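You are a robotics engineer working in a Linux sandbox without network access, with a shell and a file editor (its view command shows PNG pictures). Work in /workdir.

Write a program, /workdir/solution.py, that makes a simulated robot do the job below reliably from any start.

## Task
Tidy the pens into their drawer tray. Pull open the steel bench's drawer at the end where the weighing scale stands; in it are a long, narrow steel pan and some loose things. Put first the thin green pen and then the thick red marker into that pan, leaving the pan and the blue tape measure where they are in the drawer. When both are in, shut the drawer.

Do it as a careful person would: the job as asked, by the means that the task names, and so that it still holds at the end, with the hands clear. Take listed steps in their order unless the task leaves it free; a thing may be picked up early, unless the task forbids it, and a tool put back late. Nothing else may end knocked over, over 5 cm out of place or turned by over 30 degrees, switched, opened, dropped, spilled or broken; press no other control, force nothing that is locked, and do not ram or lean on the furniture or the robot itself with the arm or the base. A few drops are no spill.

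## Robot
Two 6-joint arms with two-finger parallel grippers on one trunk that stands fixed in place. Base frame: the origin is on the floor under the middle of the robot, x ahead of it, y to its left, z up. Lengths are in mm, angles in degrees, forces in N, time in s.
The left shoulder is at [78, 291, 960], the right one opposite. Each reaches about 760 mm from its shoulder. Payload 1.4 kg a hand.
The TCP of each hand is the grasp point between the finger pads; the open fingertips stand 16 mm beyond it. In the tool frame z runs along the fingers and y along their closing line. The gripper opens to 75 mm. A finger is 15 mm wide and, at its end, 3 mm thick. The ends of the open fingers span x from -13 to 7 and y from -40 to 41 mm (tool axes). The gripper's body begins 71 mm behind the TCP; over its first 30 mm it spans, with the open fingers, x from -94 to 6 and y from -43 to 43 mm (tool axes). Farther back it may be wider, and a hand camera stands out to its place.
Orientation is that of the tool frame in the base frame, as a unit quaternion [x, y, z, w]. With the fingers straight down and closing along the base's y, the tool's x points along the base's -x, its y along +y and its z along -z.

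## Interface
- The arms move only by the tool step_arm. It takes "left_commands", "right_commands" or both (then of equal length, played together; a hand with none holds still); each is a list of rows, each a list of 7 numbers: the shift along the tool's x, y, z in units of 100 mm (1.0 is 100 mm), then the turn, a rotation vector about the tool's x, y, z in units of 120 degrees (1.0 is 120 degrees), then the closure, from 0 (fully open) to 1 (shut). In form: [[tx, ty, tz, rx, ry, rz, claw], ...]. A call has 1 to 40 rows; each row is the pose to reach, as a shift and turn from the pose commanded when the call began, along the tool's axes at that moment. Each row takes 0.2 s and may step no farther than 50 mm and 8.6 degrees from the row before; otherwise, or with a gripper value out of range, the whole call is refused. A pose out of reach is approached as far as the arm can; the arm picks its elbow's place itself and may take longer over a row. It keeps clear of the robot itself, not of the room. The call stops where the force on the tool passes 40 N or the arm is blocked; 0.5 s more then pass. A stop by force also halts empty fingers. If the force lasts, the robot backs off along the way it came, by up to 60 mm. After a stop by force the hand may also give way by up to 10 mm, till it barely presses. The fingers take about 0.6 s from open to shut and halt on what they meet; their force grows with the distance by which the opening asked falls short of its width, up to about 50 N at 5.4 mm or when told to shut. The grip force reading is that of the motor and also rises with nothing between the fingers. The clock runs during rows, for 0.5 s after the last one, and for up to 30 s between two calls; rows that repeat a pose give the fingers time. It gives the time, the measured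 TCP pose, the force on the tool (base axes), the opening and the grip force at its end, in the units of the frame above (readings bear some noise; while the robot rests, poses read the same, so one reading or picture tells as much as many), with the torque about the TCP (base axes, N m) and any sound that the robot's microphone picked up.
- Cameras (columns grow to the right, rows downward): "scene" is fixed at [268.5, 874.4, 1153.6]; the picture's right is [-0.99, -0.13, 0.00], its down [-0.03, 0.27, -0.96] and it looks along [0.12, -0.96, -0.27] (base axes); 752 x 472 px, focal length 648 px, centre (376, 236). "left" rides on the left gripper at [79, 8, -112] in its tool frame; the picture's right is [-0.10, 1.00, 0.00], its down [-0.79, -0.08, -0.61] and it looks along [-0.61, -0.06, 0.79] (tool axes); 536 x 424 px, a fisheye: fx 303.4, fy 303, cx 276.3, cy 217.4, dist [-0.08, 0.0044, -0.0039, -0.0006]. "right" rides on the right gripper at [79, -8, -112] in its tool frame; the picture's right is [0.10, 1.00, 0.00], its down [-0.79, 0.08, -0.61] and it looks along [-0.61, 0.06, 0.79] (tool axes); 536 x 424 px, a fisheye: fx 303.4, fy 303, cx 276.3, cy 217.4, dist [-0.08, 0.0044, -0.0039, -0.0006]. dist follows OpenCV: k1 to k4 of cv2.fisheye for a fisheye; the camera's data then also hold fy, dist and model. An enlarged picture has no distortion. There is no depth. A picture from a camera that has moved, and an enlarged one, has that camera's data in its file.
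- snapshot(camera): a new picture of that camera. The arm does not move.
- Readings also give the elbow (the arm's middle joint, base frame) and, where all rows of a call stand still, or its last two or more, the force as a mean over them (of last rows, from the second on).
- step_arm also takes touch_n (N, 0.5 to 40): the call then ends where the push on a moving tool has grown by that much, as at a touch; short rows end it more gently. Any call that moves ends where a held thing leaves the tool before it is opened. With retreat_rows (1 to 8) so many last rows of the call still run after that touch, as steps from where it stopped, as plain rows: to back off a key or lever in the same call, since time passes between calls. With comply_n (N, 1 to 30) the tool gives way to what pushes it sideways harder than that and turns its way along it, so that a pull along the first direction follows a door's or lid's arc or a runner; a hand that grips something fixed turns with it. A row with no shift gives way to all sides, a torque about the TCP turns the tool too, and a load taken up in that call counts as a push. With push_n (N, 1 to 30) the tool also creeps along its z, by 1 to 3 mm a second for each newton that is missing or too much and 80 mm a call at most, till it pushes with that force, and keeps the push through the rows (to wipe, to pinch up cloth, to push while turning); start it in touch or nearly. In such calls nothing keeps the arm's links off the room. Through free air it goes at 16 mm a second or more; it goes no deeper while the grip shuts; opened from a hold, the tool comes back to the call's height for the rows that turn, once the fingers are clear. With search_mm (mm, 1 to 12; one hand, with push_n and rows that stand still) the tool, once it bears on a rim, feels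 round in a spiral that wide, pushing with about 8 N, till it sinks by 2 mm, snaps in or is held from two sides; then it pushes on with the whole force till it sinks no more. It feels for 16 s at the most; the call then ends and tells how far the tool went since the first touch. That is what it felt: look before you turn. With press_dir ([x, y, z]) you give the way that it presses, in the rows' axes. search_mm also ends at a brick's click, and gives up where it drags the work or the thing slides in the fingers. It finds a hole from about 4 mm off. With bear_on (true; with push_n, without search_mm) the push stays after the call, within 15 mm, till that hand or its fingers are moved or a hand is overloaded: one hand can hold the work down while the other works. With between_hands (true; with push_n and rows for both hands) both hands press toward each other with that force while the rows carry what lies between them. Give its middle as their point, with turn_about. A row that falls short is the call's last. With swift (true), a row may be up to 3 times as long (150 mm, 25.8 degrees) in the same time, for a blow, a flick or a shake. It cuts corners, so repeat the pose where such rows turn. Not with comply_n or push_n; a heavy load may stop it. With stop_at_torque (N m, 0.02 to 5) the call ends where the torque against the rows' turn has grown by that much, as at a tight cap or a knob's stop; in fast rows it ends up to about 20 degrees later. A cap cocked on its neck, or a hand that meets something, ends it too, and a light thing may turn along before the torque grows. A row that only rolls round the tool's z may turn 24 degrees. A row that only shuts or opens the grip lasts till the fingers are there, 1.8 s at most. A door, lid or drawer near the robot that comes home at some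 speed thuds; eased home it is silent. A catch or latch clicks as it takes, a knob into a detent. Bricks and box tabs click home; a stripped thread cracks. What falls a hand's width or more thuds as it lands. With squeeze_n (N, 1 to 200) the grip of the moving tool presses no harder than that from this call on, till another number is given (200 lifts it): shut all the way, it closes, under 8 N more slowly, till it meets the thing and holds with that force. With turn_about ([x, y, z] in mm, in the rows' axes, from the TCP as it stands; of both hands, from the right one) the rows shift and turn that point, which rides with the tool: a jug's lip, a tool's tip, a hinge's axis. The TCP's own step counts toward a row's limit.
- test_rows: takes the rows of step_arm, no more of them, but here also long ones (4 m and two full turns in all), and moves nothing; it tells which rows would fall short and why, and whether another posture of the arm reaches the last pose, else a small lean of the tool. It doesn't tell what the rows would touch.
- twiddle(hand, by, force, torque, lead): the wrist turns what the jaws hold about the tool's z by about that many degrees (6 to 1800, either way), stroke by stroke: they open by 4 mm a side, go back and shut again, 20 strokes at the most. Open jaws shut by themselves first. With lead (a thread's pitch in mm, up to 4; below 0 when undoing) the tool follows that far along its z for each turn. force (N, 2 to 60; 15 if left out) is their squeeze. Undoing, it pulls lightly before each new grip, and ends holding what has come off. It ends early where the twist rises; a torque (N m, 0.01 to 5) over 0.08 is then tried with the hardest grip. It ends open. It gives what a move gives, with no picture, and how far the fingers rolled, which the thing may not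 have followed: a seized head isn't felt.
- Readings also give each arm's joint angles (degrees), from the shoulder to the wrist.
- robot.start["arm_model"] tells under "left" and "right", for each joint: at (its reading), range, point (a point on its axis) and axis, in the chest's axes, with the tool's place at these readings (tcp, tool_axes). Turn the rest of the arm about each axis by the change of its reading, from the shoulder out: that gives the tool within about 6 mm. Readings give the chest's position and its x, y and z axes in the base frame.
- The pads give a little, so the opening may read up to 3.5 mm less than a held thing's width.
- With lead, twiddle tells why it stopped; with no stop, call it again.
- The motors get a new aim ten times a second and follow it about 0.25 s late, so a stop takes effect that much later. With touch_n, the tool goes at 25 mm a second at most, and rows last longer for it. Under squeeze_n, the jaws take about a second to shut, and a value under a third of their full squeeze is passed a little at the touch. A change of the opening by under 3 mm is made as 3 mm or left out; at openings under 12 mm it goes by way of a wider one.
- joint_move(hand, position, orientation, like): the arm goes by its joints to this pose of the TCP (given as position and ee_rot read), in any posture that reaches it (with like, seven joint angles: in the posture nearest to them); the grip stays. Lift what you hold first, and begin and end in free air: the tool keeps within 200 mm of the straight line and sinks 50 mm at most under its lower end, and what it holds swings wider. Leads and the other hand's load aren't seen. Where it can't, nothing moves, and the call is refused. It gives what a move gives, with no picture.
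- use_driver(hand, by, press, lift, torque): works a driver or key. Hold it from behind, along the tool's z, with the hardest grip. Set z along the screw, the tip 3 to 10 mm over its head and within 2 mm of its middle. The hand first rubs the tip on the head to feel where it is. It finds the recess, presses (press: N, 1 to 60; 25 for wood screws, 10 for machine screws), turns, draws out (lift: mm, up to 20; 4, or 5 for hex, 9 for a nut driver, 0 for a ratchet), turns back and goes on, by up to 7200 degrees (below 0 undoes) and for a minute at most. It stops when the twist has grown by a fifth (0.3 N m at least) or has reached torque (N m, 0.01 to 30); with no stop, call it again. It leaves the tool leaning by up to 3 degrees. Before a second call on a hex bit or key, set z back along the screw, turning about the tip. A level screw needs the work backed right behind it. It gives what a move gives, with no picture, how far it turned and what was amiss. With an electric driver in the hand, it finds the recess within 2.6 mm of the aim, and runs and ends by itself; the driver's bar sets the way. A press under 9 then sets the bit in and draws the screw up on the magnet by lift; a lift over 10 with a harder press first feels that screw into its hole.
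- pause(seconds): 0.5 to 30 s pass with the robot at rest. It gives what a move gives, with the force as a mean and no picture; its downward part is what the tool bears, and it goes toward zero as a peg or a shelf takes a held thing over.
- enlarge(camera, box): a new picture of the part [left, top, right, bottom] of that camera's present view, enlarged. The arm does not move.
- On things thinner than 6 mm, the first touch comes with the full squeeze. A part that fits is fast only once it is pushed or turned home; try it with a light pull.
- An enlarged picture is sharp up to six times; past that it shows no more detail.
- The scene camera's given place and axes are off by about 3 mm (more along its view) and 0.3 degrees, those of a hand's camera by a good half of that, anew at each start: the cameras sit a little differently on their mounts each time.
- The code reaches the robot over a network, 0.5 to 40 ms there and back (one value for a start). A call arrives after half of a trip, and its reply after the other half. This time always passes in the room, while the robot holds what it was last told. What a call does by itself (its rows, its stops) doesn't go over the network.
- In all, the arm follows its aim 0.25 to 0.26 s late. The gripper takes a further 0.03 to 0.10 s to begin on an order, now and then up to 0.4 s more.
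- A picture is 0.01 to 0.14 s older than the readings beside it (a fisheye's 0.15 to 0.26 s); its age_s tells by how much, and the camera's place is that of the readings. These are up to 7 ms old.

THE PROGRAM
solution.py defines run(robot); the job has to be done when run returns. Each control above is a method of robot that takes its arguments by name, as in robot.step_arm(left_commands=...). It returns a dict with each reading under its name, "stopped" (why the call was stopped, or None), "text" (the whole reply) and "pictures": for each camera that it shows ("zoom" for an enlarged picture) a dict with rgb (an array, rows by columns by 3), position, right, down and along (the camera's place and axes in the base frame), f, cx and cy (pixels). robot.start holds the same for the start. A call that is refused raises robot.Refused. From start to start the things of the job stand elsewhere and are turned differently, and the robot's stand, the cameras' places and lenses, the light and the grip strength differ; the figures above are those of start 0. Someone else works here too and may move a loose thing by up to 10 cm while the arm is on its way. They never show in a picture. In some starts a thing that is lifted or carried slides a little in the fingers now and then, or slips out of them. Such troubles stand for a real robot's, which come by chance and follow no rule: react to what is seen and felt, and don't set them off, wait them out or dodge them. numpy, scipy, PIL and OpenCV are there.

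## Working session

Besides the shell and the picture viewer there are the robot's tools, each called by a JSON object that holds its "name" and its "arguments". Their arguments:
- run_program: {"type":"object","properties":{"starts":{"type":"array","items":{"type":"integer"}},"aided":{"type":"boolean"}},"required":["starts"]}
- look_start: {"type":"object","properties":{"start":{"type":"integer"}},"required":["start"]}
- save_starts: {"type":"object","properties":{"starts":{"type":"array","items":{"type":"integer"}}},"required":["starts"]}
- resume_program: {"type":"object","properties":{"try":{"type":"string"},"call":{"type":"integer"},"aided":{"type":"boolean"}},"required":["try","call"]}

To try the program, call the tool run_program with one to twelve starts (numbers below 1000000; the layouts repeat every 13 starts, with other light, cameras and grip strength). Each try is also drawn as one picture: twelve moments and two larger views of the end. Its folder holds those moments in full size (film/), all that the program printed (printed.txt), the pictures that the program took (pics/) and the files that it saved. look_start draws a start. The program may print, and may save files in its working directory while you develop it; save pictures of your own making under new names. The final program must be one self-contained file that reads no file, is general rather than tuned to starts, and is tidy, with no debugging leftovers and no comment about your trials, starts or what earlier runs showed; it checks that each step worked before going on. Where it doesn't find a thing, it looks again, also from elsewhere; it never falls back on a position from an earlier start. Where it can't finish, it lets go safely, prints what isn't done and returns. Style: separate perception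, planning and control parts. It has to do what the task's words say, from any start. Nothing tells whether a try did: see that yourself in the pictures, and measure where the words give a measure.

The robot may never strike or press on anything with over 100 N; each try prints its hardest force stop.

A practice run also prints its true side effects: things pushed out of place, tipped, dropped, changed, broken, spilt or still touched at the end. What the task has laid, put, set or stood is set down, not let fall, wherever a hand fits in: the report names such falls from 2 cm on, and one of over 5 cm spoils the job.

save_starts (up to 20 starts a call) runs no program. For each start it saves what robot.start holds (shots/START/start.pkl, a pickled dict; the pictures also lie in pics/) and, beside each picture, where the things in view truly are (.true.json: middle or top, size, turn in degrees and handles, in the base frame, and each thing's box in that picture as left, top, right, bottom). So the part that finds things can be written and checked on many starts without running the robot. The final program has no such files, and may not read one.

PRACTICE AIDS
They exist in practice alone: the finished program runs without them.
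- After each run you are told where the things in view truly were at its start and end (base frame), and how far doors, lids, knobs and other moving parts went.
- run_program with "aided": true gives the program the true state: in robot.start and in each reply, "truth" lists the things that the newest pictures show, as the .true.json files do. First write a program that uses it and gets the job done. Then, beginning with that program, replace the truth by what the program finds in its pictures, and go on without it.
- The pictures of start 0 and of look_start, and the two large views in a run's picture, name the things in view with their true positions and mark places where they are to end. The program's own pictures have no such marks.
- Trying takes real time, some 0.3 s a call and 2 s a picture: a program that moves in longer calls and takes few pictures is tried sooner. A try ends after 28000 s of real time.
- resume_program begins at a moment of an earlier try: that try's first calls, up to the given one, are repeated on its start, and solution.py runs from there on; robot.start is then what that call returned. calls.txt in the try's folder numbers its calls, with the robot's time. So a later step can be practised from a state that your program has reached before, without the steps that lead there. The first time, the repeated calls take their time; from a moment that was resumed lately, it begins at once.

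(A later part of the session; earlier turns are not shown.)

View /workdir/dev/ov2002.png

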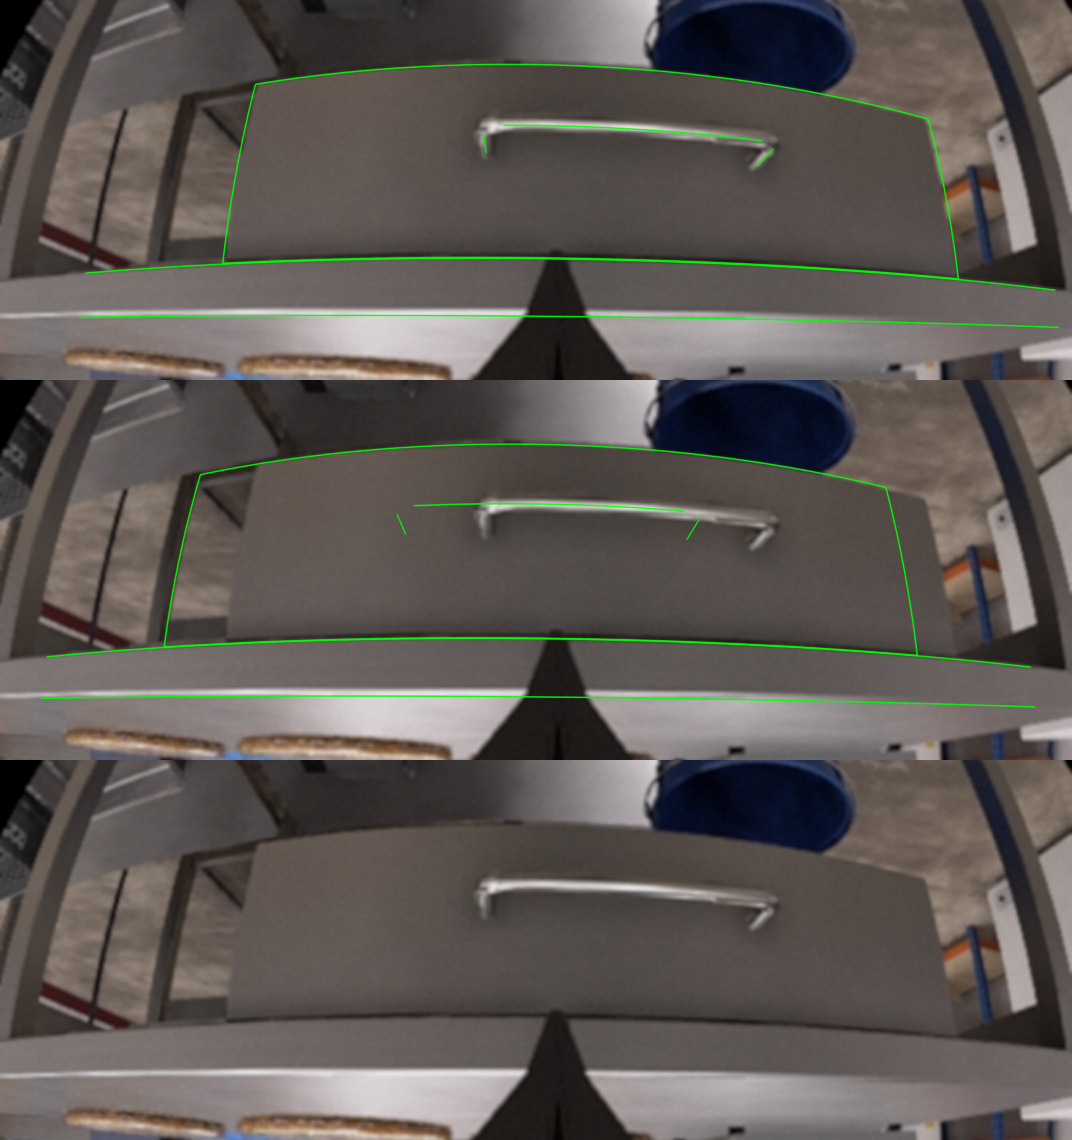

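```bash
cd /workdir && cat src/a_head.py src/b_model.py && cat src/d_filter.py
```

```text
"""Open the bench drawer, lay the green pen and then the red marker in its pan, shut the drawer.

The robot stands at the scale's end of the bench, so the drawer is the one within its reach.
Lengths are in mm and angles in degrees. The work is done in the drawer's frame: its origin is on
the room's floor under the middle of the handle, x points into the bench, y to the left and z up.
The hands' readings are some degrees off, so every picture is first matched to the drawer's edges,
which tells where the hand truly is.
"""
from copy import deepcopy
from dataclasses import dataclass, field
from functools import lru_cache, partial
from itertools import product

import cv2
import numpy as np
from scipy import ndimage
from scipy.spatial.transform import Rotation as Rot

AHEAD, LEFT, UP = np.eye(3)
SIDES = {"left": 1, "right": -1}


class Setback(Exception):
    """A step did not work; it may be tried again."""


class Stopped(Setback):
    """The robot broke off a move."""


# ======================================================================================
# Geometry
# ======================================================================================

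def unit(v):
    v = np.asarray(v, float)
    return v / np.maximum(np.linalg.norm(v, axis=-1, keepdims=True), 1e-9)


def turn(axis, degrees):
    """Rotation matrices about one axis, for one angle or an array of angles."""
    return Rot.from_rotvec(np.multiply.outer(np.radians(degrees), unit(axis))).as_matrix()


def spin(vector):
    """Rotation matrix of a rotation vector in degrees."""
    return Rot.from_rotvec(vector, degrees=True).as_matrix()


def rotation_vector(matrix):
    return Rot.from_matrix(matrix).as_rotvec(degrees=True)


def transposed(matrices):
    return np.swapaxes(matrices, -1, -2)


def rotated(matrices, vectors):
    return np.einsum("...ij,...j->...i", matrices, vectors)


def heading(degrees):
    """Level unit vectors at these angles from the x axis."""
    angle = np.radians(degrees)
    return np.stack([np.cos(angle), np.sin(angle), np.zeros_like(angle)], axis=-1)


def wrap(degrees):
    return (degrees + 180.0) % 360.0 - 180.0


def grid(*values):
    """All combinations of the given values, one to a row."""
    return np.stack(np.meshgrid(*values, indexing="ij"), axis=-1).reshape(-1, len(values)).astype(float)


def ramp(value, low, high):
    return np.clip((value - low) / (high - low), 0.0, 1.0)


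def corner_distance(first, second):
    """Signed distance from the corner where both of two signed distances are negative."""
    return np.hypot(np.maximum(first, 0), np.maximum(second, 0)) + np.minimum(np.maximum(first, second), 0)


def outline_distance(points, half_sizes, radius=0.0):
    """Signed level distance from a rectangle with rounded corners about the origin."""
    return corner_distance(np.abs(points[..., 0]) - half_sizes[0] + radius,
                           np.abs(points[..., 1]) - half_sizes[1] + radius) - radius


@dataclass
class Pose:
    """A place and the axes there, as the columns of a matrix; or arrays of both."""
    at: np.ndarray
    axes: np.ndarray

    def __getitem__(self, index):
        return Pose(self.at[index], self.axes[index])

    def place(self, points):
        at = self.at if self.at.ndim == 1 else self.at[:, None]
        return at + np.asarray(points, float) @ transposed(self.axes)

    def local(self, points):
        return (np.asarray(points, float) - self.at) @ self.axes

    def times(self, other):
        return Pose(self.at + rotated(self.axes, other.at), self.axes @ other.axes)

    def inverse(self):
        return Pose(-rotated(transposed(self.axes), self.at), transposed(self.axes))

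    def shifted(self, shift):
        return Pose(self.at + shift, self.axes)

    def nudged(self, change):
        """This pose after a shift (three numbers) and a turn about its own place (three more)."""
        return Pose(self.at + change[..., :3], spin(change[..., 3:6]) @ self.axes)

    def change_to(self, other):
        return np.concatenate([other.at - self.at, rotation_vector(other.axes @ transposed(self.axes))], axis=-1)


def level_pose(x, y, z, yaw):
    return Pose(np.stack(np.broadcast_arrays(x, y, z), axis=-1).astype(float), turn(UP, yaw))


def pose_of(places, height):
    """Level poses from their x, y and yaw."""
    return level_pose(places[..., 0], places[..., 1], height, places[..., 2])


def place_of(pose):
    return np.r_[pose.at[:2], np.degrees(np.arctan2(pose.axes[1, 0], pose.axes[0, 0]))]


def is_near(first, second, distance, degrees):
    change = first.change_to(second)
    return np.linalg.norm(change[:3]) < distance and np.linalg.norm(change[3:]) < degrees


def straight(start, goal, count=25):
    """Poses at even steps from one pose to another."""
    return start.nudged(np.outer(np.linspace(0, 1, count), start.change_to(goal)))


# ======================================================================================
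# Shapes of the furniture, the things and the hand
# ======================================================================================

HANDLE_HEIGHT, HANDLE_HALF, HANDLE_RADIUS = 790.0, 90.0, 6.0
PANEL_FRONT, PANEL_BACK, PANEL_HALF, PANEL_BOTTOM, PANEL_TOP = 43.0, 58.0, 270.0, 718.5, 858.5
WALL_FRONT, WALL_HALF, WALL_TOP, WALL_BACK, FLOOR, FILLET = 61.0, 244.0, 833.5, 540.0, 735.0, 2.0
BENCH_FRONT, BENCH_UNDERSIDE, BENCH_TOP = 25.5, 863.5, 897.0
TRAVEL = 380.0

PAN_OUTSIDE, PAN_MOUTH, PAN_BOTTOM = (133.0, 81.0), (117.7, 66.0), (106.0, 56.0)
PAN_RIM, PAN_FLOOR, PAN_CORNER = 798.0, 738.5, 20.0
TAPE_RADIUS, TAPE_HEIGHT = 42.0, 70.0

FINGERTIP, FULL_GAP = 16.0, 75.0
FINGERS_DOWN = np.diag([-1.0, 1.0, -1.0])
CAMERA_IN_TOOL = np.array([79.0, 0.0, -112.0])
FINGER_OUTLINE = np.array([  # x, z and thickness round a finger plate, in tool axes
    [7, 16, 3], [-8, 16, 3], [-28, -3, 6], [-48, -21, 13], [-62, -31, 17], [-78, -38, 21],
    [-94, -42, 24], [-94, -63, 24], [-44, -63, 24], [6, -63, 24], [6, -50, 24], [6, -27, 15],
    [7, -5, 6]], float)


@dataclass(frozen=True)
class Kind:
    """A pen as a rod along its own x; stretches of it are given from its middle."""
    name: str
    half_length: float
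    radius: float
    channel: int          # of its colour in an RGB picture
    vivid: tuple          # log colour ratios between which a pixel comes to count as coloured
    coloured: tuple       # (from, to, weight) of each coloured stretch
    plain: tuple          # (from, to) of each stretch without that colour
    black: tuple          # (from, to) of each black stretch
    grip_range: tuple     # where it is best gripped
    clip: float           # where the clip or cap begins, on which a finger would get a poor hold


PEN = Kind("green pen", 71.0, 4.8, 1, (0.08, 0.24), ((-61, -15, 1), (-9, 20, 1)),
           ((-76, -61), (20, 45)), ((22, 52),), (-10, 32), -19.0)
MARKER = Kind("red marker", 68.0, 8.7, 0, (0.2, 0.55), ((-68.5, -61.5, 4), (21, 68, 1)),
              ((-80, -68.5), (-61.5, -40), (-5, 21), (68, 82)), (), (-34, 12), 21.0)
PENS = (PEN, MARKER)


def solid_boxes(opening):
    """The drawer's sheets and the bench top, each as its lower and its upper corner."""
    return np.array([
        [[PANEL_FRONT, -PANEL_HALF, PANEL_BOTTOM], [PANEL_BACK, PANEL_HALF, PANEL_TOP]],
        [[PANEL_BACK, -WALL_HALF, FLOOR - 2], [WALL_FRONT, WALL_HALF, WALL_TOP]],
        [[PANEL_BACK, WALL_HALF, FLOOR - 2], [WALL_BACK, WALL_HALF + 1, WALL_TOP]],
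        [[PANEL_BACK, -WALL_HALF - 1, FLOOR - 2], [WALL_BACK, -WALL_HALF, WALL_TOP]],
        [[PANEL_BACK, -WALL_HALF, FLOOR - 2], [WALL_BACK, WALL_HALF, FLOOR]],
        [[opening + BENCH_FRONT, -1500, BENCH_UNDERSIDE], [opening + 700, 600, BENCH_TOP]]])


@dataclass
class Line:
    """A straight feature: a "step" in brightness, a thin bright "ridge", or the middle of a shiny "rod"."""
    start: tuple
    end: tuple
    look: str = "step"
    bright: np.ndarray = field(default_factory=lambda: np.zeros(3))   # the brighter side of a step, if known
    of_bench: bool = False

    def placed(self, pose):
        return Line(*pose.place([self.start, self.end]), self.look, pose.axes @ self.bright)


def furniture_lines(opening, eye):
    def across(x, half, z, **details):
        return Line((x, -half, z), (x, half, z), **details)

    in_light = float(opening > 40)
    lines = [across(opening + BENCH_FRONT, 400, BENCH_TOP, bright=UP + AHEAD, of_bench=True),
             across(opening + BENCH_FRONT, 400, BENCH_UNDERSIDE, bright=UP, of_bench=True),
             across(PANEL_FRONT, PANEL_HALF, PANEL_TOP, bright=in_light * AHEAD),
             across(PANEL_FRONT, PANEL_HALF, PANEL_BOTTOM),
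             across(WALL_FRONT, WALL_HALF - 5, WALL_TOP, look="ridge"),
             across(WALL_FRONT + FILLET, WALL_HALF - 5, FLOOR, bright=AHEAD),
             across(0, HANDLE_HALF - 12, HANDLE_HEIGHT, look="rod")]
    if in_light:
        lines.append(across(PANEL_BACK, PANEL_HALF, PANEL_TOP, bright=-AHEAD))
    for side in (1, -1):
        end, wall, leg = side * PANEL_HALF, side * WALL_HALF, side * HANDLE_HALF
        inwards = -side * LEFT * (side * eye[1] < WALL_HALF)
        foot = wall + side * FILLET + 2 * FILLET * inwards[1]
        lines += [Line((PANEL_FRONT, end, PANEL_BOTTOM), (PANEL_FRONT, end, PANEL_TOP)),
                  Line((PANEL_FRONT, end, PANEL_TOP), (PANEL_BACK, end, PANEL_TOP), bright=-side * LEFT),
                  Line((WALL_FRONT + 5, wall, WALL_TOP), (WALL_FRONT + opening, wall, WALL_TOP), look="ridge"),
                  Line((WALL_FRONT + 5, foot, FLOOR), (WALL_FRONT + opening, foot, FLOOR), bright=inwards),
                  Line((10, leg, HANDLE_HEIGHT), (PANEL_FRONT - 3, leg, HANDLE_HEIGHT), look="rod")]
    return lines


def pan_lines():
    """The straight parts of the outer and inner edge of the pan's rim, in the pan's frame."""
    long, short = np.array(PAN_MOUTH) - PAN_CORNER
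    lines = []
    for (length, width), rim in ((PAN_OUTSIDE, -1), (PAN_MOUTH, 1)):
        for side in (1, -1):
            x, y, bright = side * length, side * width, side * rim
            lines += [Line((-long, y, PAN_RIM), (long, y, PAN_RIM), bright=bright * LEFT),
                      Line((x, -short, PAN_RIM), (x, short, PAN_RIM), bright=bright * AHEAD)]
    return lines


def is_over_pan(points, pan):
    return outline_distance(pan.local(points), PAN_MOUTH, PAN_CORNER) < 0


def lying_poses(kind, places, pan, on_rim=False):
    """Poses of a pen that lies at these places (x, y, yaw): on the floor, in the pan or across its rim."""
    ground = PAN_RIM if on_rim else np.where(is_over_pan(places * [1, 1, 0], pan), PAN_FLOOR, FLOOR)
    return pose_of(places, ground + kind.radius + 0.5)


def lies_on_rim(pen):
    return pen.at[2] > PAN_RIM


def pen_distance(kind, pen, points):
    """Signed distance from a pen at this pose."""
    along, across, up = np.moveaxis(pen.local(points), -1, 0)
    return np.sqrt(np.maximum(np.abs(along) - kind.half_length, 0) ** 2 + across ** 2 + up ** 2) - kind.radius


def finger_points(gap, side):
    x, z, thickness = FINGER_OUTLINE.T
    inner = np.column_stack([x, np.full_like(x, side * gap / 2), z])
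    return np.vstack([inner, inner + np.outer(side * thickness, LEFT)])


def beside_fingertips(points):
    """How far points in tool axes lie outside the two edges that run up from the fingertips."""
    front, heel, upper = FINGER_OUTLINE[:3, :2]
    outwards = unit(upper - heel) @ [[0, -1], [1, 0]]
    return np.maximum(points[..., 0] - front[0], (points[..., ::2] - heel) @ outwards)


def hand_balls():
    """Balls that stake out the shut hand: centres in tool axes, radii, and how far each goes per mm of gap."""
    def outline(corners, step):
        return np.vstack([np.linspace(a, b, int(np.linalg.norm(b - a) / step) + 1, endpoint=False)
                          for a, b in zip(corners, np.roll(corners, -1, axis=0))])

    parts = [(outline(finger_points(0, side)[len(FINGER_OUTLINE):], 18), 0, side) for side in (1, -1)]
    rail = np.array([[6, 43, 0], [6, -43, 0], [-94, -43, 0], [-94, 43, 0]], float)
    parts += [(outline(rail + z * UP, 30), 0, 0) for z in (-66, -82)]
    parts += [(np.linspace([-44, 0, -100], [-44, 0, -190], 4), 37, 0),
              (np.linspace([10, 0, -125], [55, 0, -125], 3), 14, 0),
              (np.array([[85, 0, -120]]), 25, 0)]
    return (np.vstack([centres for centres, _, _ in parts]),
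            np.concatenate([np.full(len(centres), float(radius)) for centres, radius, _ in parts]),
            np.vstack([np.tile(side * LEFT / 2, (len(centres), 1)) for centres, _, side in parts]))


@dataclass
class Contents:
    """What is known to be in the drawer. A pen's pose has its x along it, the pan's along its length."""
    pan: Pose = None
    tape: np.ndarray = None
    pens: dict = field(default_factory=dict)

    def lies_in_pan(self, pen):
        return bool(is_over_pan(pen.at, self.pan)) and not lies_on_rim(pen)

    def pan_is_at(self, pan):
        """Notes the pan's pose; what lies in it has gone along."""
        for kind, pen in self.pens.items():
            if self.lies_in_pan(pen):
                self.pens[kind] = pan.times(self.pan.inverse()).times(pen)
        self.pan = pan


class Locator:
    """A Kalman filter over the bench's place and yaw, the drawer's opening and each camera's pose error.

    A hand's error has a lasting part (a shift, and offsets of the three wrist joints) and a passing
    one (a shift and a turn) that changes as the hand moves. The fixed camera has only the latter.
    """

    LASTING = np.array([6.5, 6.5, 6.5, 2.6, 1.6, 2.1])
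    PASSING = np.array([2.6, 2.6, 2.6, 0.6, 0.6, 0.7])
    SURPRISE = np.array([6.0, 6.0, 6.0, 2.5, 2.5, 2.5])
    FIXED_CAMERA = np.array([3.5, 4.5, 3.5, 0.35, 0.35, 0.35])
    FIRST = {"left": 4, "right": 16, "scene": 28}

    def __init__(self, arms, handle):
        hand = np.r_[self.LASTING, self.PASSING]
        self.covariance = np.diag(np.r_[15, 20, 0.5, 0.5, hand, hand, np.zeros(6), self.FIXED_CAMERA] ** 2)
        self.state = np.r_[handle, np.zeros(len(self.covariance) - 2)]
        self.arms, self.last_readings = arms, {}

    @property
    def opening(self):
        return self.state[3]

    @property
    def handle(self):
        """The handle's x and y in the base frame."""
        return self._drawer(self.state).at[:2]

    @staticmethod
    def _drawer(state):
        x, y, yaw, opening = state[:4]
        return level_pose(x, y, 0, yaw).shifted(-opening * heading(yaw))

    def _error(self, source, poses, state):
        shift, offsets, passing = np.split(state[self.FIRST[source]:][:12], [3, 6])
        by_wrist = self.arms[source].change_by_wrist(poses, offsets) if source in SIDES else 0.0
        return np.r_[shift, 0, 0, 0] + by_wrist + passing

    def tool(self, source, reading, change=0.0):
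        """The hand's true pose in the drawer's frame when it reads so."""
        state = self.state + change
        return self._drawer(state).inverse().times(reading.nudged(self._error(source, reading, state)))
< truncated lines 366-391 >
... += (1 - keep ** 2) * np.diag(self.PASSING ** 2)
        self.drawer_moved(0.0, 0.5 * (self.opening > 20))

    def _jacobian(self, view):
        tool = self.tool(view.source, view.reading)
        return np.column_stack([np.r_[tool.change_to(self.tool(view.source, view.reading, step)), step[3]] * 100
                                for step in np.eye(len(self.state)) / 100])

    def match(self, view, contents):
        """Fits the furniture to the view, as far from the present estimate as its doubt allows."""
        self._allow_for_motion(view)
        jacobian = self._jacobian(view)
        return register(view, self.tool(view.source, view.reading), self.opening,
                        jacobian @ self.covariance @ jacobian.T, contents)

    def learn(self, view, found):
        jacobian = self._jacobian(view)
        before = jacobian @ self.covariance @ jacobian.T
        after = np.linalg.inv(np.linalg.inv(before) + found.information)
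        gain = self.covariance @ jacobian.T @ np.linalg.inv(before)
        self.state += gain @ np.r_[self.tool(view.source, view.reading).change_to(found.tool),
                                   found.opening - self.opening]
        self.covariance -= gain @ (before - after) @ gain.T
        return found

    def locate(self, view, contents):
        """Gives the view its true pose; a poor fit is tried again with more doubt."""
        found = self.match(view, contents)
        if found.share < 0.68:
            doubting, part = deepcopy(self), self._passing(view.source)
            doubting.covariance[part, part] += np.diag(self.SURPRISE ** 2)
            doubting.drawer_moved(0.0, 6.0 * (self.opening > 20))
            other = doubting.match(view, contents)
            if other.score > found.score + 4:
                self.covariance, found = doubting.covariance, other
        if found.share > 0.42:
            self.learn(view, found)
        view.tool, view.opening = self.tool(view.source, view.reading), self.opening
        return found


# ======================================================================================
# Perception: finding the drawer and the things in it
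# ======================================================================================

def handle_candidates(arms, view):
    """Likely places of the shut drawer's handle: sought at all distances, then along the bench."""
    def fit_at(distance):
        locator = Locator(arms, [distance, 0.0])
        return locator.learn(view, locator.match(view, Contents())), locator.handle

    def edge_score(tool):
        match = furniture_match(view, tool, 0.0, 20, Contents())
        return match.scores(grid([-3, 0, 3], [-4, 0, 4], *[[0]] * 5), 2.5).max()

    places = []
    for found, handle in sorted(map(fit_at, range(540, 790, 35)), key=lambda fit: -fit[0].score)[:3]:
        shifts = sorted(range(-252, 253, 12), key=lambda shift: -edge_score(found.tool.shifted(shift * LEFT)))
        places += [handle - [0, shift] for shift in shifts[:2]]
    return places


def find_drawer(arms, views):
    """A Locator for the place of the shut drawer that suits all views best, or None if none shows it well."""
    def trial(handle):
        locator = Locator(arms, handle)
        return locator, [locator.learn(view, locator.match(view, Contents())) for view in views]

    locator, fits = max((trial(place) for view in views[:2] for place in handle_candidates(arms, view)),
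                        key=lambda result: sum(fit.score for fit in result[1]))
    return locator if any(fit.score > 15 and fit.share > 0.55 and fit.handle_share > 0.3 for fit in fits) else None


def pan_match(view, place, reach):
    """The rim's edges for a pan at x, y and yaw, if any are in view; the parameters are changes of these."""
    pan = pose_of(place, 0)
    eye, lines = pan.local(view.eye), pan_lines()
    ends, owners = pieces(lines, eye)
    keep = ~hidden(view.eye, pan.place(ends.mean(axis=1)), solid_boxes(view.opening))

    def project(change, points, _):
        return view.project(pose_of(place + change, 0).place(points))

    return EdgeMatch(view, eye, lines, ends[keep], owners[keep], project, 3, reach) if keep.sum() > 3 else None


@lru_cache(maxsize=8)
def pan_candidates(view, count=5):
    """Likely places (x, y, yaw) of the pan, from a plan of the picture at the height of its rim."""
    step, middle = 2.0, np.array([WALL_FRONT + 200, 0, 0])
    ticks = np.arange(-330, 331, step)
    plan = grid(ticks, ticks, [PAN_RIM]).reshape(len(ticks), len(ticks), 3)
    points = plan + middle
    pixels = view.project(points)
    tone = view.sample(view.tone.mean(axis=2), pixels)
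    valid = view.sample(view.free, pixels) * ~hidden(view.eye, points, solid_boxes(view.opening))
    valid = cv2.erode(valid * (points[..., 0] > WALL_FRONT), np.ones((3, 3)))
    long, short = np.round((np.array(PAN_MOUTH) - PAN_CORNER) * 2 / step).astype(int)
    found = []
    for yaw in np.arange(0, 180, 3.0):
        turned = plan @ turn(UP, yaw).T
        cells = ((turned[..., 1::-1] - ticks[0]) / step).astype(np.float32)
        image, seen = (cv2.remap(layer, cells, None, cv2.INTER_LINEAR) for layer in (tone, valid))
        total = 0
        for axis, length in ((0, short), (1, long)):
            slope = np.abs(ndimage.uniform_filter1d(np.gradient(image, axis=axis), 7, axis=1 - axis))
            peaks = np.maximum(slope - ndimage.uniform_filter1d(slope, 7, axis=axis), 0) * seen
            lines = length * ndimage.uniform_filter1d(peaks / (peaks + 0.5), length, axis=1 - axis)
            lines = ndimage.maximum_filter1d(lines, 3, axis=axis)
            total += sum(np.sqrt(np.maximum(np.roll(lines, outer, axis) * np.roll(lines, inner, axis), 0))
                         + 0.25 * (np.roll(lines, outer, axis) + np.roll(lines, inner, axis))
                         for outer, inner in np.round(np.outer([1, -1], [PAN_OUTSIDE[axis], PAN_MOUTH[axis]])
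                                                      / step).astype(int))
        centres = turned + middle
        extent = np.abs(turn(UP, yaw)[:2, :2]) @ PAN_MOUTH
        total *= (centres[..., 0] > WALL_FRONT + extent[0] - 8) & (centres[..., 0] < WALL_BACK - extent[0])
        total *= np.abs(centres[..., 1]) < WALL_HALF - extent[1] + 8
        best = np.unravel_index(np.argmax(total), total.shape)
        found.append([*centres[best][:2], yaw, total[best]])
    found = np.array(found)
    return distinct(found[:, :3], found[:, 3], np.diag([3.0, 3.0, 3.0]), count)


@dataclass
class Sighting:
    """A thing's pose, the score of its fit, and the share of its features that the pictures bear out."""
    pose: Pose = None
    score: float = 0.0
    share: float = 0.0


PAN_LIKELY, PAN_SURE = 11.0, 24.0      # scores of sightings
PEN_LIKELY, PEN_SURE = 0.36, 0.66


def fixes_pan(sighting, least_score=PAN_LIKELY):
    """Whether both the sides and an end of the rim are borne out."""
    return sighting.score > least_score and sighting.share > 0.42


def fit_pan(views, place):
    """Fits the rim near a place; the share is that of the ends or of the sides, whichever is less."""
    rng = np.random.default_rng(0)
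    for reach, widths in ((30, (4.0, 2.5, 1.5)), (14, (1.5, 1.0))):
        matches = [match for match in (pan_match(view, place, reach) for view in views) if match]
        if not matches:
            return Sighting(pose_of(place, 0))
        starts = rng.normal(size=(8, 3)) * [1, 1, 0.4] * widths[0]
        steps, values = climb(lambda changes, width: sum(match.scores(changes, width) for match in matches),
                              starts, [(np.diag([0.6, 0.6, 0.3]) * width, width) for width in widths], rng)
        step = steps[np.argmax(values)]
        place = place + step
    share = min(max(match.share(step, match.owners % 2 == way) for match in matches) for way in (0, 1))
    return Sighting(pose_of(place, 0), values.max(), share)


def find_pan(views, known=None):
    """The pan as the views show it. It is taken to be near a known pose unless another fits clearly better."""
    best = max((fit_pan(views, place) for view in views[-3:] for place in pan_candidates(view)),
               key=lambda sighting: sighting.score)
    if known is None:
        return best
    near = fit_pan(views, place_of(known))
    return best if fixes_pan(best) and best.score > 1.25 * near.score + 2 else near


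class Colours:
    """A view's colours, judged against the grey of the steel, and where it shows the floor and the pan's top."""

    def __init__(self, view, pan):
        self.view, self.pan = view, pan
        self.floor, self.rim = self._showing(FLOOR + 7), self._showing(PAN_RIM + 7)
        logs = np.log(cv2.GaussianBlur(view.rgb.astype(np.float32), (0, 0), 0.7) + 14)
        steel = logs[self.floor > 0.5] if self.floor.sum() > 500 else logs.reshape(-1, 3)
        self.logs = logs - np.median(steel - steel.mean(axis=1, keepdims=True), axis=0)
        light = logs.mean(axis=2)
        around = np.log(cv2.medianBlur(view.rgb.mean(axis=2).astype(np.uint8), 61).astype(np.float32) + 14)
        self.black = ramp(around - light, 0.15, 0.5)

    def _showing(self, level):
        """The pixels that show this level inside the drawer."""
        view, (height, width) = self.view, self.view.free.shape
        pixels = grid(np.arange(0.5, height, 2), np.arange(0.5, width, 2))[:, ::-1].reshape(height // 2, -1, 2)
        points = view.on_level(pixels, level)
        shown = (points[..., 0] > WALL_FRONT - 8) & (points[..., 0] < WALL_BACK)
        shown &= np.abs(points[..., 1]) < WALL_HALF + 8
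        shown &= ~hidden(view.eye, points + 7 * unit(view.eye - points), solid_boxes(view.opening))
        shown &= ~hidden_by_pan(view.eye, points, self.pan)
        return view.free * cv2.resize(shown.astype(np.float32), (width, height))

    def vivid(self, channel, thresholds):
        others = np.delete(self.logs, channel, axis=2).max(axis=2)
        return ramp(self.logs[..., channel] - others, *thresholds)


def blobs(image, smallest):
    """Middle pixels of the bright patches in an image, the largest first."""
    _, _, stats, middles = cv2.connectedComponentsWithStats((image > 0.5).astype(np.uint8))
    areas = stats[1:, cv2.CC_STAT_AREA]
    return middles[1:][[index for index in np.argsort(-areas) if areas[index] >= smallest]]


def find_tape(colours):
    """The place of the tape measure, known by the blue on its near side, or None."""
    view = colours.view
    for pixel in blobs(colours.vivid(2, (0.15, 0.4)) * colours.floor, 60):
        place = view.on_level(pixel, FLOOR + TAPE_HEIGHT / 2)
        place += 15 * unit((place - view.eye) * [1, 1, 0])
        if abs(place[1]) < WALL_HALF - 25:
            return place
    return None


class PenPattern:
    """Finds a pen that lies flat, below or on the pan's rim, by where the picture has and has not its colour."""

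    def __init__(self, kind, colours, on_rim):
        self.kind, self.view, self.pan, self.on_rim = kind, colours.view, colours.pan, on_rim
        mask = colours.rim if on_rim else colours.floor
        vivid = colours.vivid(kind.channel, kind.vivid)
        self.layers = np.dstack([vivid * mask, colours.black * mask, mask]).astype(np.float32)
        inside = np.array([-0.6, 0, 0.6]) * kind.radius
        beside = np.array([-1, 1]) * (kind.radius + 2.5)
        groups = [(low, high, inside, (2 * weight, 0, -0.8 * weight)) for low, high, weight in kind.coloured]
        groups += [(low, high, beside, (-weight, 0, 0)) for low, high, weight in kind.coloured]
        groups += [(low, high, inside, (-1.2, 0, 0)) for low, high in kind.plain]
        groups += [(low, high, inside, (0, 0.6, -0.1)) for low, high in kind.black]
        cells, gains = [], []
        for low, high, across, gain in groups:
            cuts = np.linspace(low, high, round((high - low) / 2.5) + 1)
            cells.append(grid((cuts[1:] + cuts[:-1]) / 2, across))
            gains.append(np.tile(gain, (len(cells[-1]), 1)))
        self.cells, self.gains = np.vstack(cells), np.vstack(gains)
        self.gains = self.gains / np.maximum(self.gains.sum(axis=1), 0).sum()

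    def _values(self, poses):
        axes = poses.axes[:, :, 0]
        across = unit(np.cross(axes, poses.at - self.view.eye))
        points = poses.at[:, None] + self.cells @ np.stack([axes, across], axis=1)
        return self.view.sample(self.layers, self.view.project(points))

    def _scores(self, poses):
        """1 for a perfect match of the whole pen; none rests on the rim with its middle outside the pan."""
        overhang = np.maximum(outline_distance(self.pan.local(poses.at), PAN_OUTSIDE, PAN_CORNER), 0)
        return np.sum(self._values(poses) * self.gains, axis=(1, 2)) - self.on_rim * overhang / 20

    def _seen(self, pose):
        """The share of the pen's coloured parts that this view would show."""
        weights = np.maximum(self.gains[:, 0], 0)
        return weights @ self._values(pose[None])[0, :, 2] / weights.sum()

    def fit(self, starts, stiffness=0.0):
        """The best sighting near one of these places; stiffness holds it close to the first."""
        poses_at = partial(lying_poses, self.kind, pan=self.pan, on_rim=self.on_rim)

        def score(places, _=None):
            return self._scores(poses_at(places)) - stiffness * np.sum((places - starts[0]) ** 2, axis=1)

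        chosen = distinct(starts, score(starts), np.diag([4.0, 4.0, 8.0]), 6)
        places, values = climb(score, chosen, [(np.eye(3) * size, None) for size in (3.0, 1.2, 0.5)],
                               np.random.default_rng(0))
        pose = poses_at(places[np.argmax(values)])
        return Sighting(pose, self._scores(pose[None])[0], self._seen(pose))

    def search(self):
        """The best sighting at any of the largest patches of the pen's colour."""
        spots = np.concatenate([np.arange(low + 3, high, 10) for low, high, _ in self.kind.coloured])
        yaws, along = grid(np.arange(0, 360, 6), spots).T
        level = (PAN_RIM if self.on_rim else FLOOR) + self.kind.radius
        starts = [np.column_stack([(patch - along[:, None] * heading(yaws))[:, :2], yaws])
                  for patch in self.view.on_level(blobs(self.layers[..., 0], 12)[:5], level)]
        return self.fit(np.vstack(starts)) if starts else Sighting()


def find_pen(kind, colours, known=None):
    """The best sighting of a pen. It stays near a known pose, and off the rim, unless another fits clearly better."""
    below, on_rim = PenPattern(kind, colours, False), PenPattern(kind, colours, True)
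    best, raised = below.search(), on_rim.search()
    if raised.score > max(best.score + 0.1, PEN_SURE):
        best = raised
    if known is None:
        return best
    near = (on_rim if lies_on_rim(known) else below).fit(place_of(known)[None], 0.0007)
    return best if best.score > max(near.score + 0.15, 0.3) else near
```

```bash
cd /workdir && cat dev/t32.py && sed -n 1,40p dev/t17.py && cat dev/build.sh
```

```text
# find_drawer on the pictures saved by unaided tries
exec(open('/workdir/dev/common.py').read())
import json
ST=pickle.load(open('/workdir/shots/0/start.pkl','rb')); ARMS={s:Kinematics(ST,s) for s in SIDES}
def picture(f):
    j=json.load(open(f.replace('.png','.json'))); j['rgb']=cv2.imread(f)[:,:,::-1].copy()
    if 'f' not in j: j['f']=j['fx']
    return j
_rp=Pose(np.array(ST['right_position']),Rot.from_quat(ST['right_ee_rot']).as_matrix())
MOUNT=_rp.inverse().times(camera_pose(ST['pictures']['right']))
def load(f,gap=0.0):
    p=picture(f)
    if 'scene' in f: return View('scene',p,camera_pose(p))
    return View('right',p,camera_pose(p).times(MOUNT.inverse()),gap)
if __name__=='__main__':
    r='/workdir/runs/027_start2002/pics/'
    for a,b in (('005','003'),('025','023'),('045','043'),('065','063')):
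        views=[load(r+a+'_right.png'),load(r+b+'_scene.png')]
        print(a)
        for v in views:
            for place in handle_candidates(ARMS,v):
                loc=Locator(ARMS,place); fits=[loc.learn(w,loc.match(w,Contents())) for w in views]
                print('   ',v.source,place,'->',loc.handle,'yaw %.1f'%loc.state[2],loc.state[16:22],[(round(f.score,1),round(f.share,2),round(f.handle_share,2)) for f in fits])
exec(open('/workdir/dev/common.py').read())
from multiprocessing import Pool
st=pickle.load(open('/workdir/shots/0/start.pkl','rb'))
arms={s:Kinematics(st,s) for s in SIDES}
LAY={0:((626,0),(164,-100,-90),(213,129,65),(119,113,-65)),1:((626,-50),(212,-61,-72),(274,221,-14),(98,171,-86)),2:((676,-50),(281,-82,-84),(178,166,139),(75,45,-86)),
3:((626,-50),(238,-116,-29),(221,77,157),(132,188,169)),4:((676,-50),(164,-107,-90),(250,194,-160),(111,133,97)),5:((626,-100),(145,-80,-90),(273,127,-20),(116,154,106)),
6:((626,-50),(219,-129,2),(245,133,-52),(94,103,-71)),7:((676,-100),(203,-155,179),(257,161,-10),(104,148,-75)),8:((626,-50),(164,-104,-90),(228,161,70),(116,164,101)),
9:((626,-50),(239,-131,-167),(256,155,83),(98,138,111)),10:((676,-100),(164,-102,-90),(261,104,164),(127,175,-120)),11:((676,-50),(240,-94,-68),(256,172,-133),(166,152,83)),12:((626,-50),(210,-103,117),(261,159,54),(139,139,67))}
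def describe(P,v,low):
    ms=[P._margins(v.side,v.tool(r)[None],v.gap,v.kind,v.held() if r>=low else None) for r in (0,30,60,HOVER)]
    t=v.tool(); 
    return '%s tilt %2.0f gap %.0f room %s spare %s way %s'%(v.side[0],np.degrees(np.arccos(-t.axes[2,2])),v.gap,np.min(ms,axis=0)[:3,0].round(),np.min(ms,axis=0)[3,0].round(),v.way_up[:2])
def job(k):
    H,pan,pen,mk=LAY[k]; loc=Locator(arms,H); loc.drawer_moved(float(sys.argv[1]),0)
    C=Contents(pose_of(np.array(pan,float),0),np.array([400,-95,770.]),{PEN:pose_of(np.array(pen,float),740.3),MARKER:pose_of(np.array(mk,float),744.2)})
    P=Planner(arms,loc,C); out=[]
    for kind in PENS:
        t0=time.time()
        try:
            g=P.grip(kind); l=P.lay(g)
        except Setback as e: out.append('%d %s'%(k,e)); continue
        r=P.route(g.side,g.tool(HOVER),l.tool(HOVER),2*kind.radius,g); *room,spare=P._margins(g.side,r,2*kind.radius,kind,g.held()); room=np.array(room)
        loc_=C.pan.inverse().times(l.pen)
        out.append('%2d %s clip %.0f s %3.0f %s | %s at %s drop %.0f | route room %.0f spare %.0f top %.0f turn %.0f t%.1f'%(k,kind.name[-3:],beside_fingertips(g.hand.inverse().place([kind.clip*AHEAD]))[0],g.hand.at[0],describe(P,g,60),describe(P,l,0),place_of(loc_).round(),l.pen.at[2]-PAN_FLOOR-kind.radius,room.min(),spare.min(),r.at[:,2].max(),np.linalg.norm(r[0].change_to(r[-1])[3:]),time.time()-t0))
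        C.pens[kind]=pose_of(place_of(l.pen),PAN_FLOOR+kind.radius)
    return '\n'.join(out)
if __name__=='__main__':
    rng=np.random.default_rng(0); a=arms['left']
    for s in SIDES:
        rp=Pose(np.array([st[s+'_position']]),Rot.from_quat([st[s+'_ee_rot']]).as_matrix()); q,sp=arms[s].inverse(rp); print(q,st[s+'_joint angles'],sp,rotation_vector(arms[s].orientations(q)@transposed(rp.axes)),rp.place(arms[s].wrist_motors(rp)))
        print('rest',arms[s].inverse(resting_pose(s)[None]))
    print([arms['right'].inverse(p[None]) for p in front_viewpoints()],[p.at for p in front_viewpoints()], len(Planner.RADII))
    with Pool(2) as p:
        for o in p.imap(job,LAY): print(o,flush=True)
#!/bin/sh
cd /workdir; if [ "$1" = final ]; then cat src/*.py > solution.py; else cat src/*.py dev/tail.py > solution.py; fi
python -c "import ast;ast.parse(open('solution.py').read())" && wc -l solution.py
```

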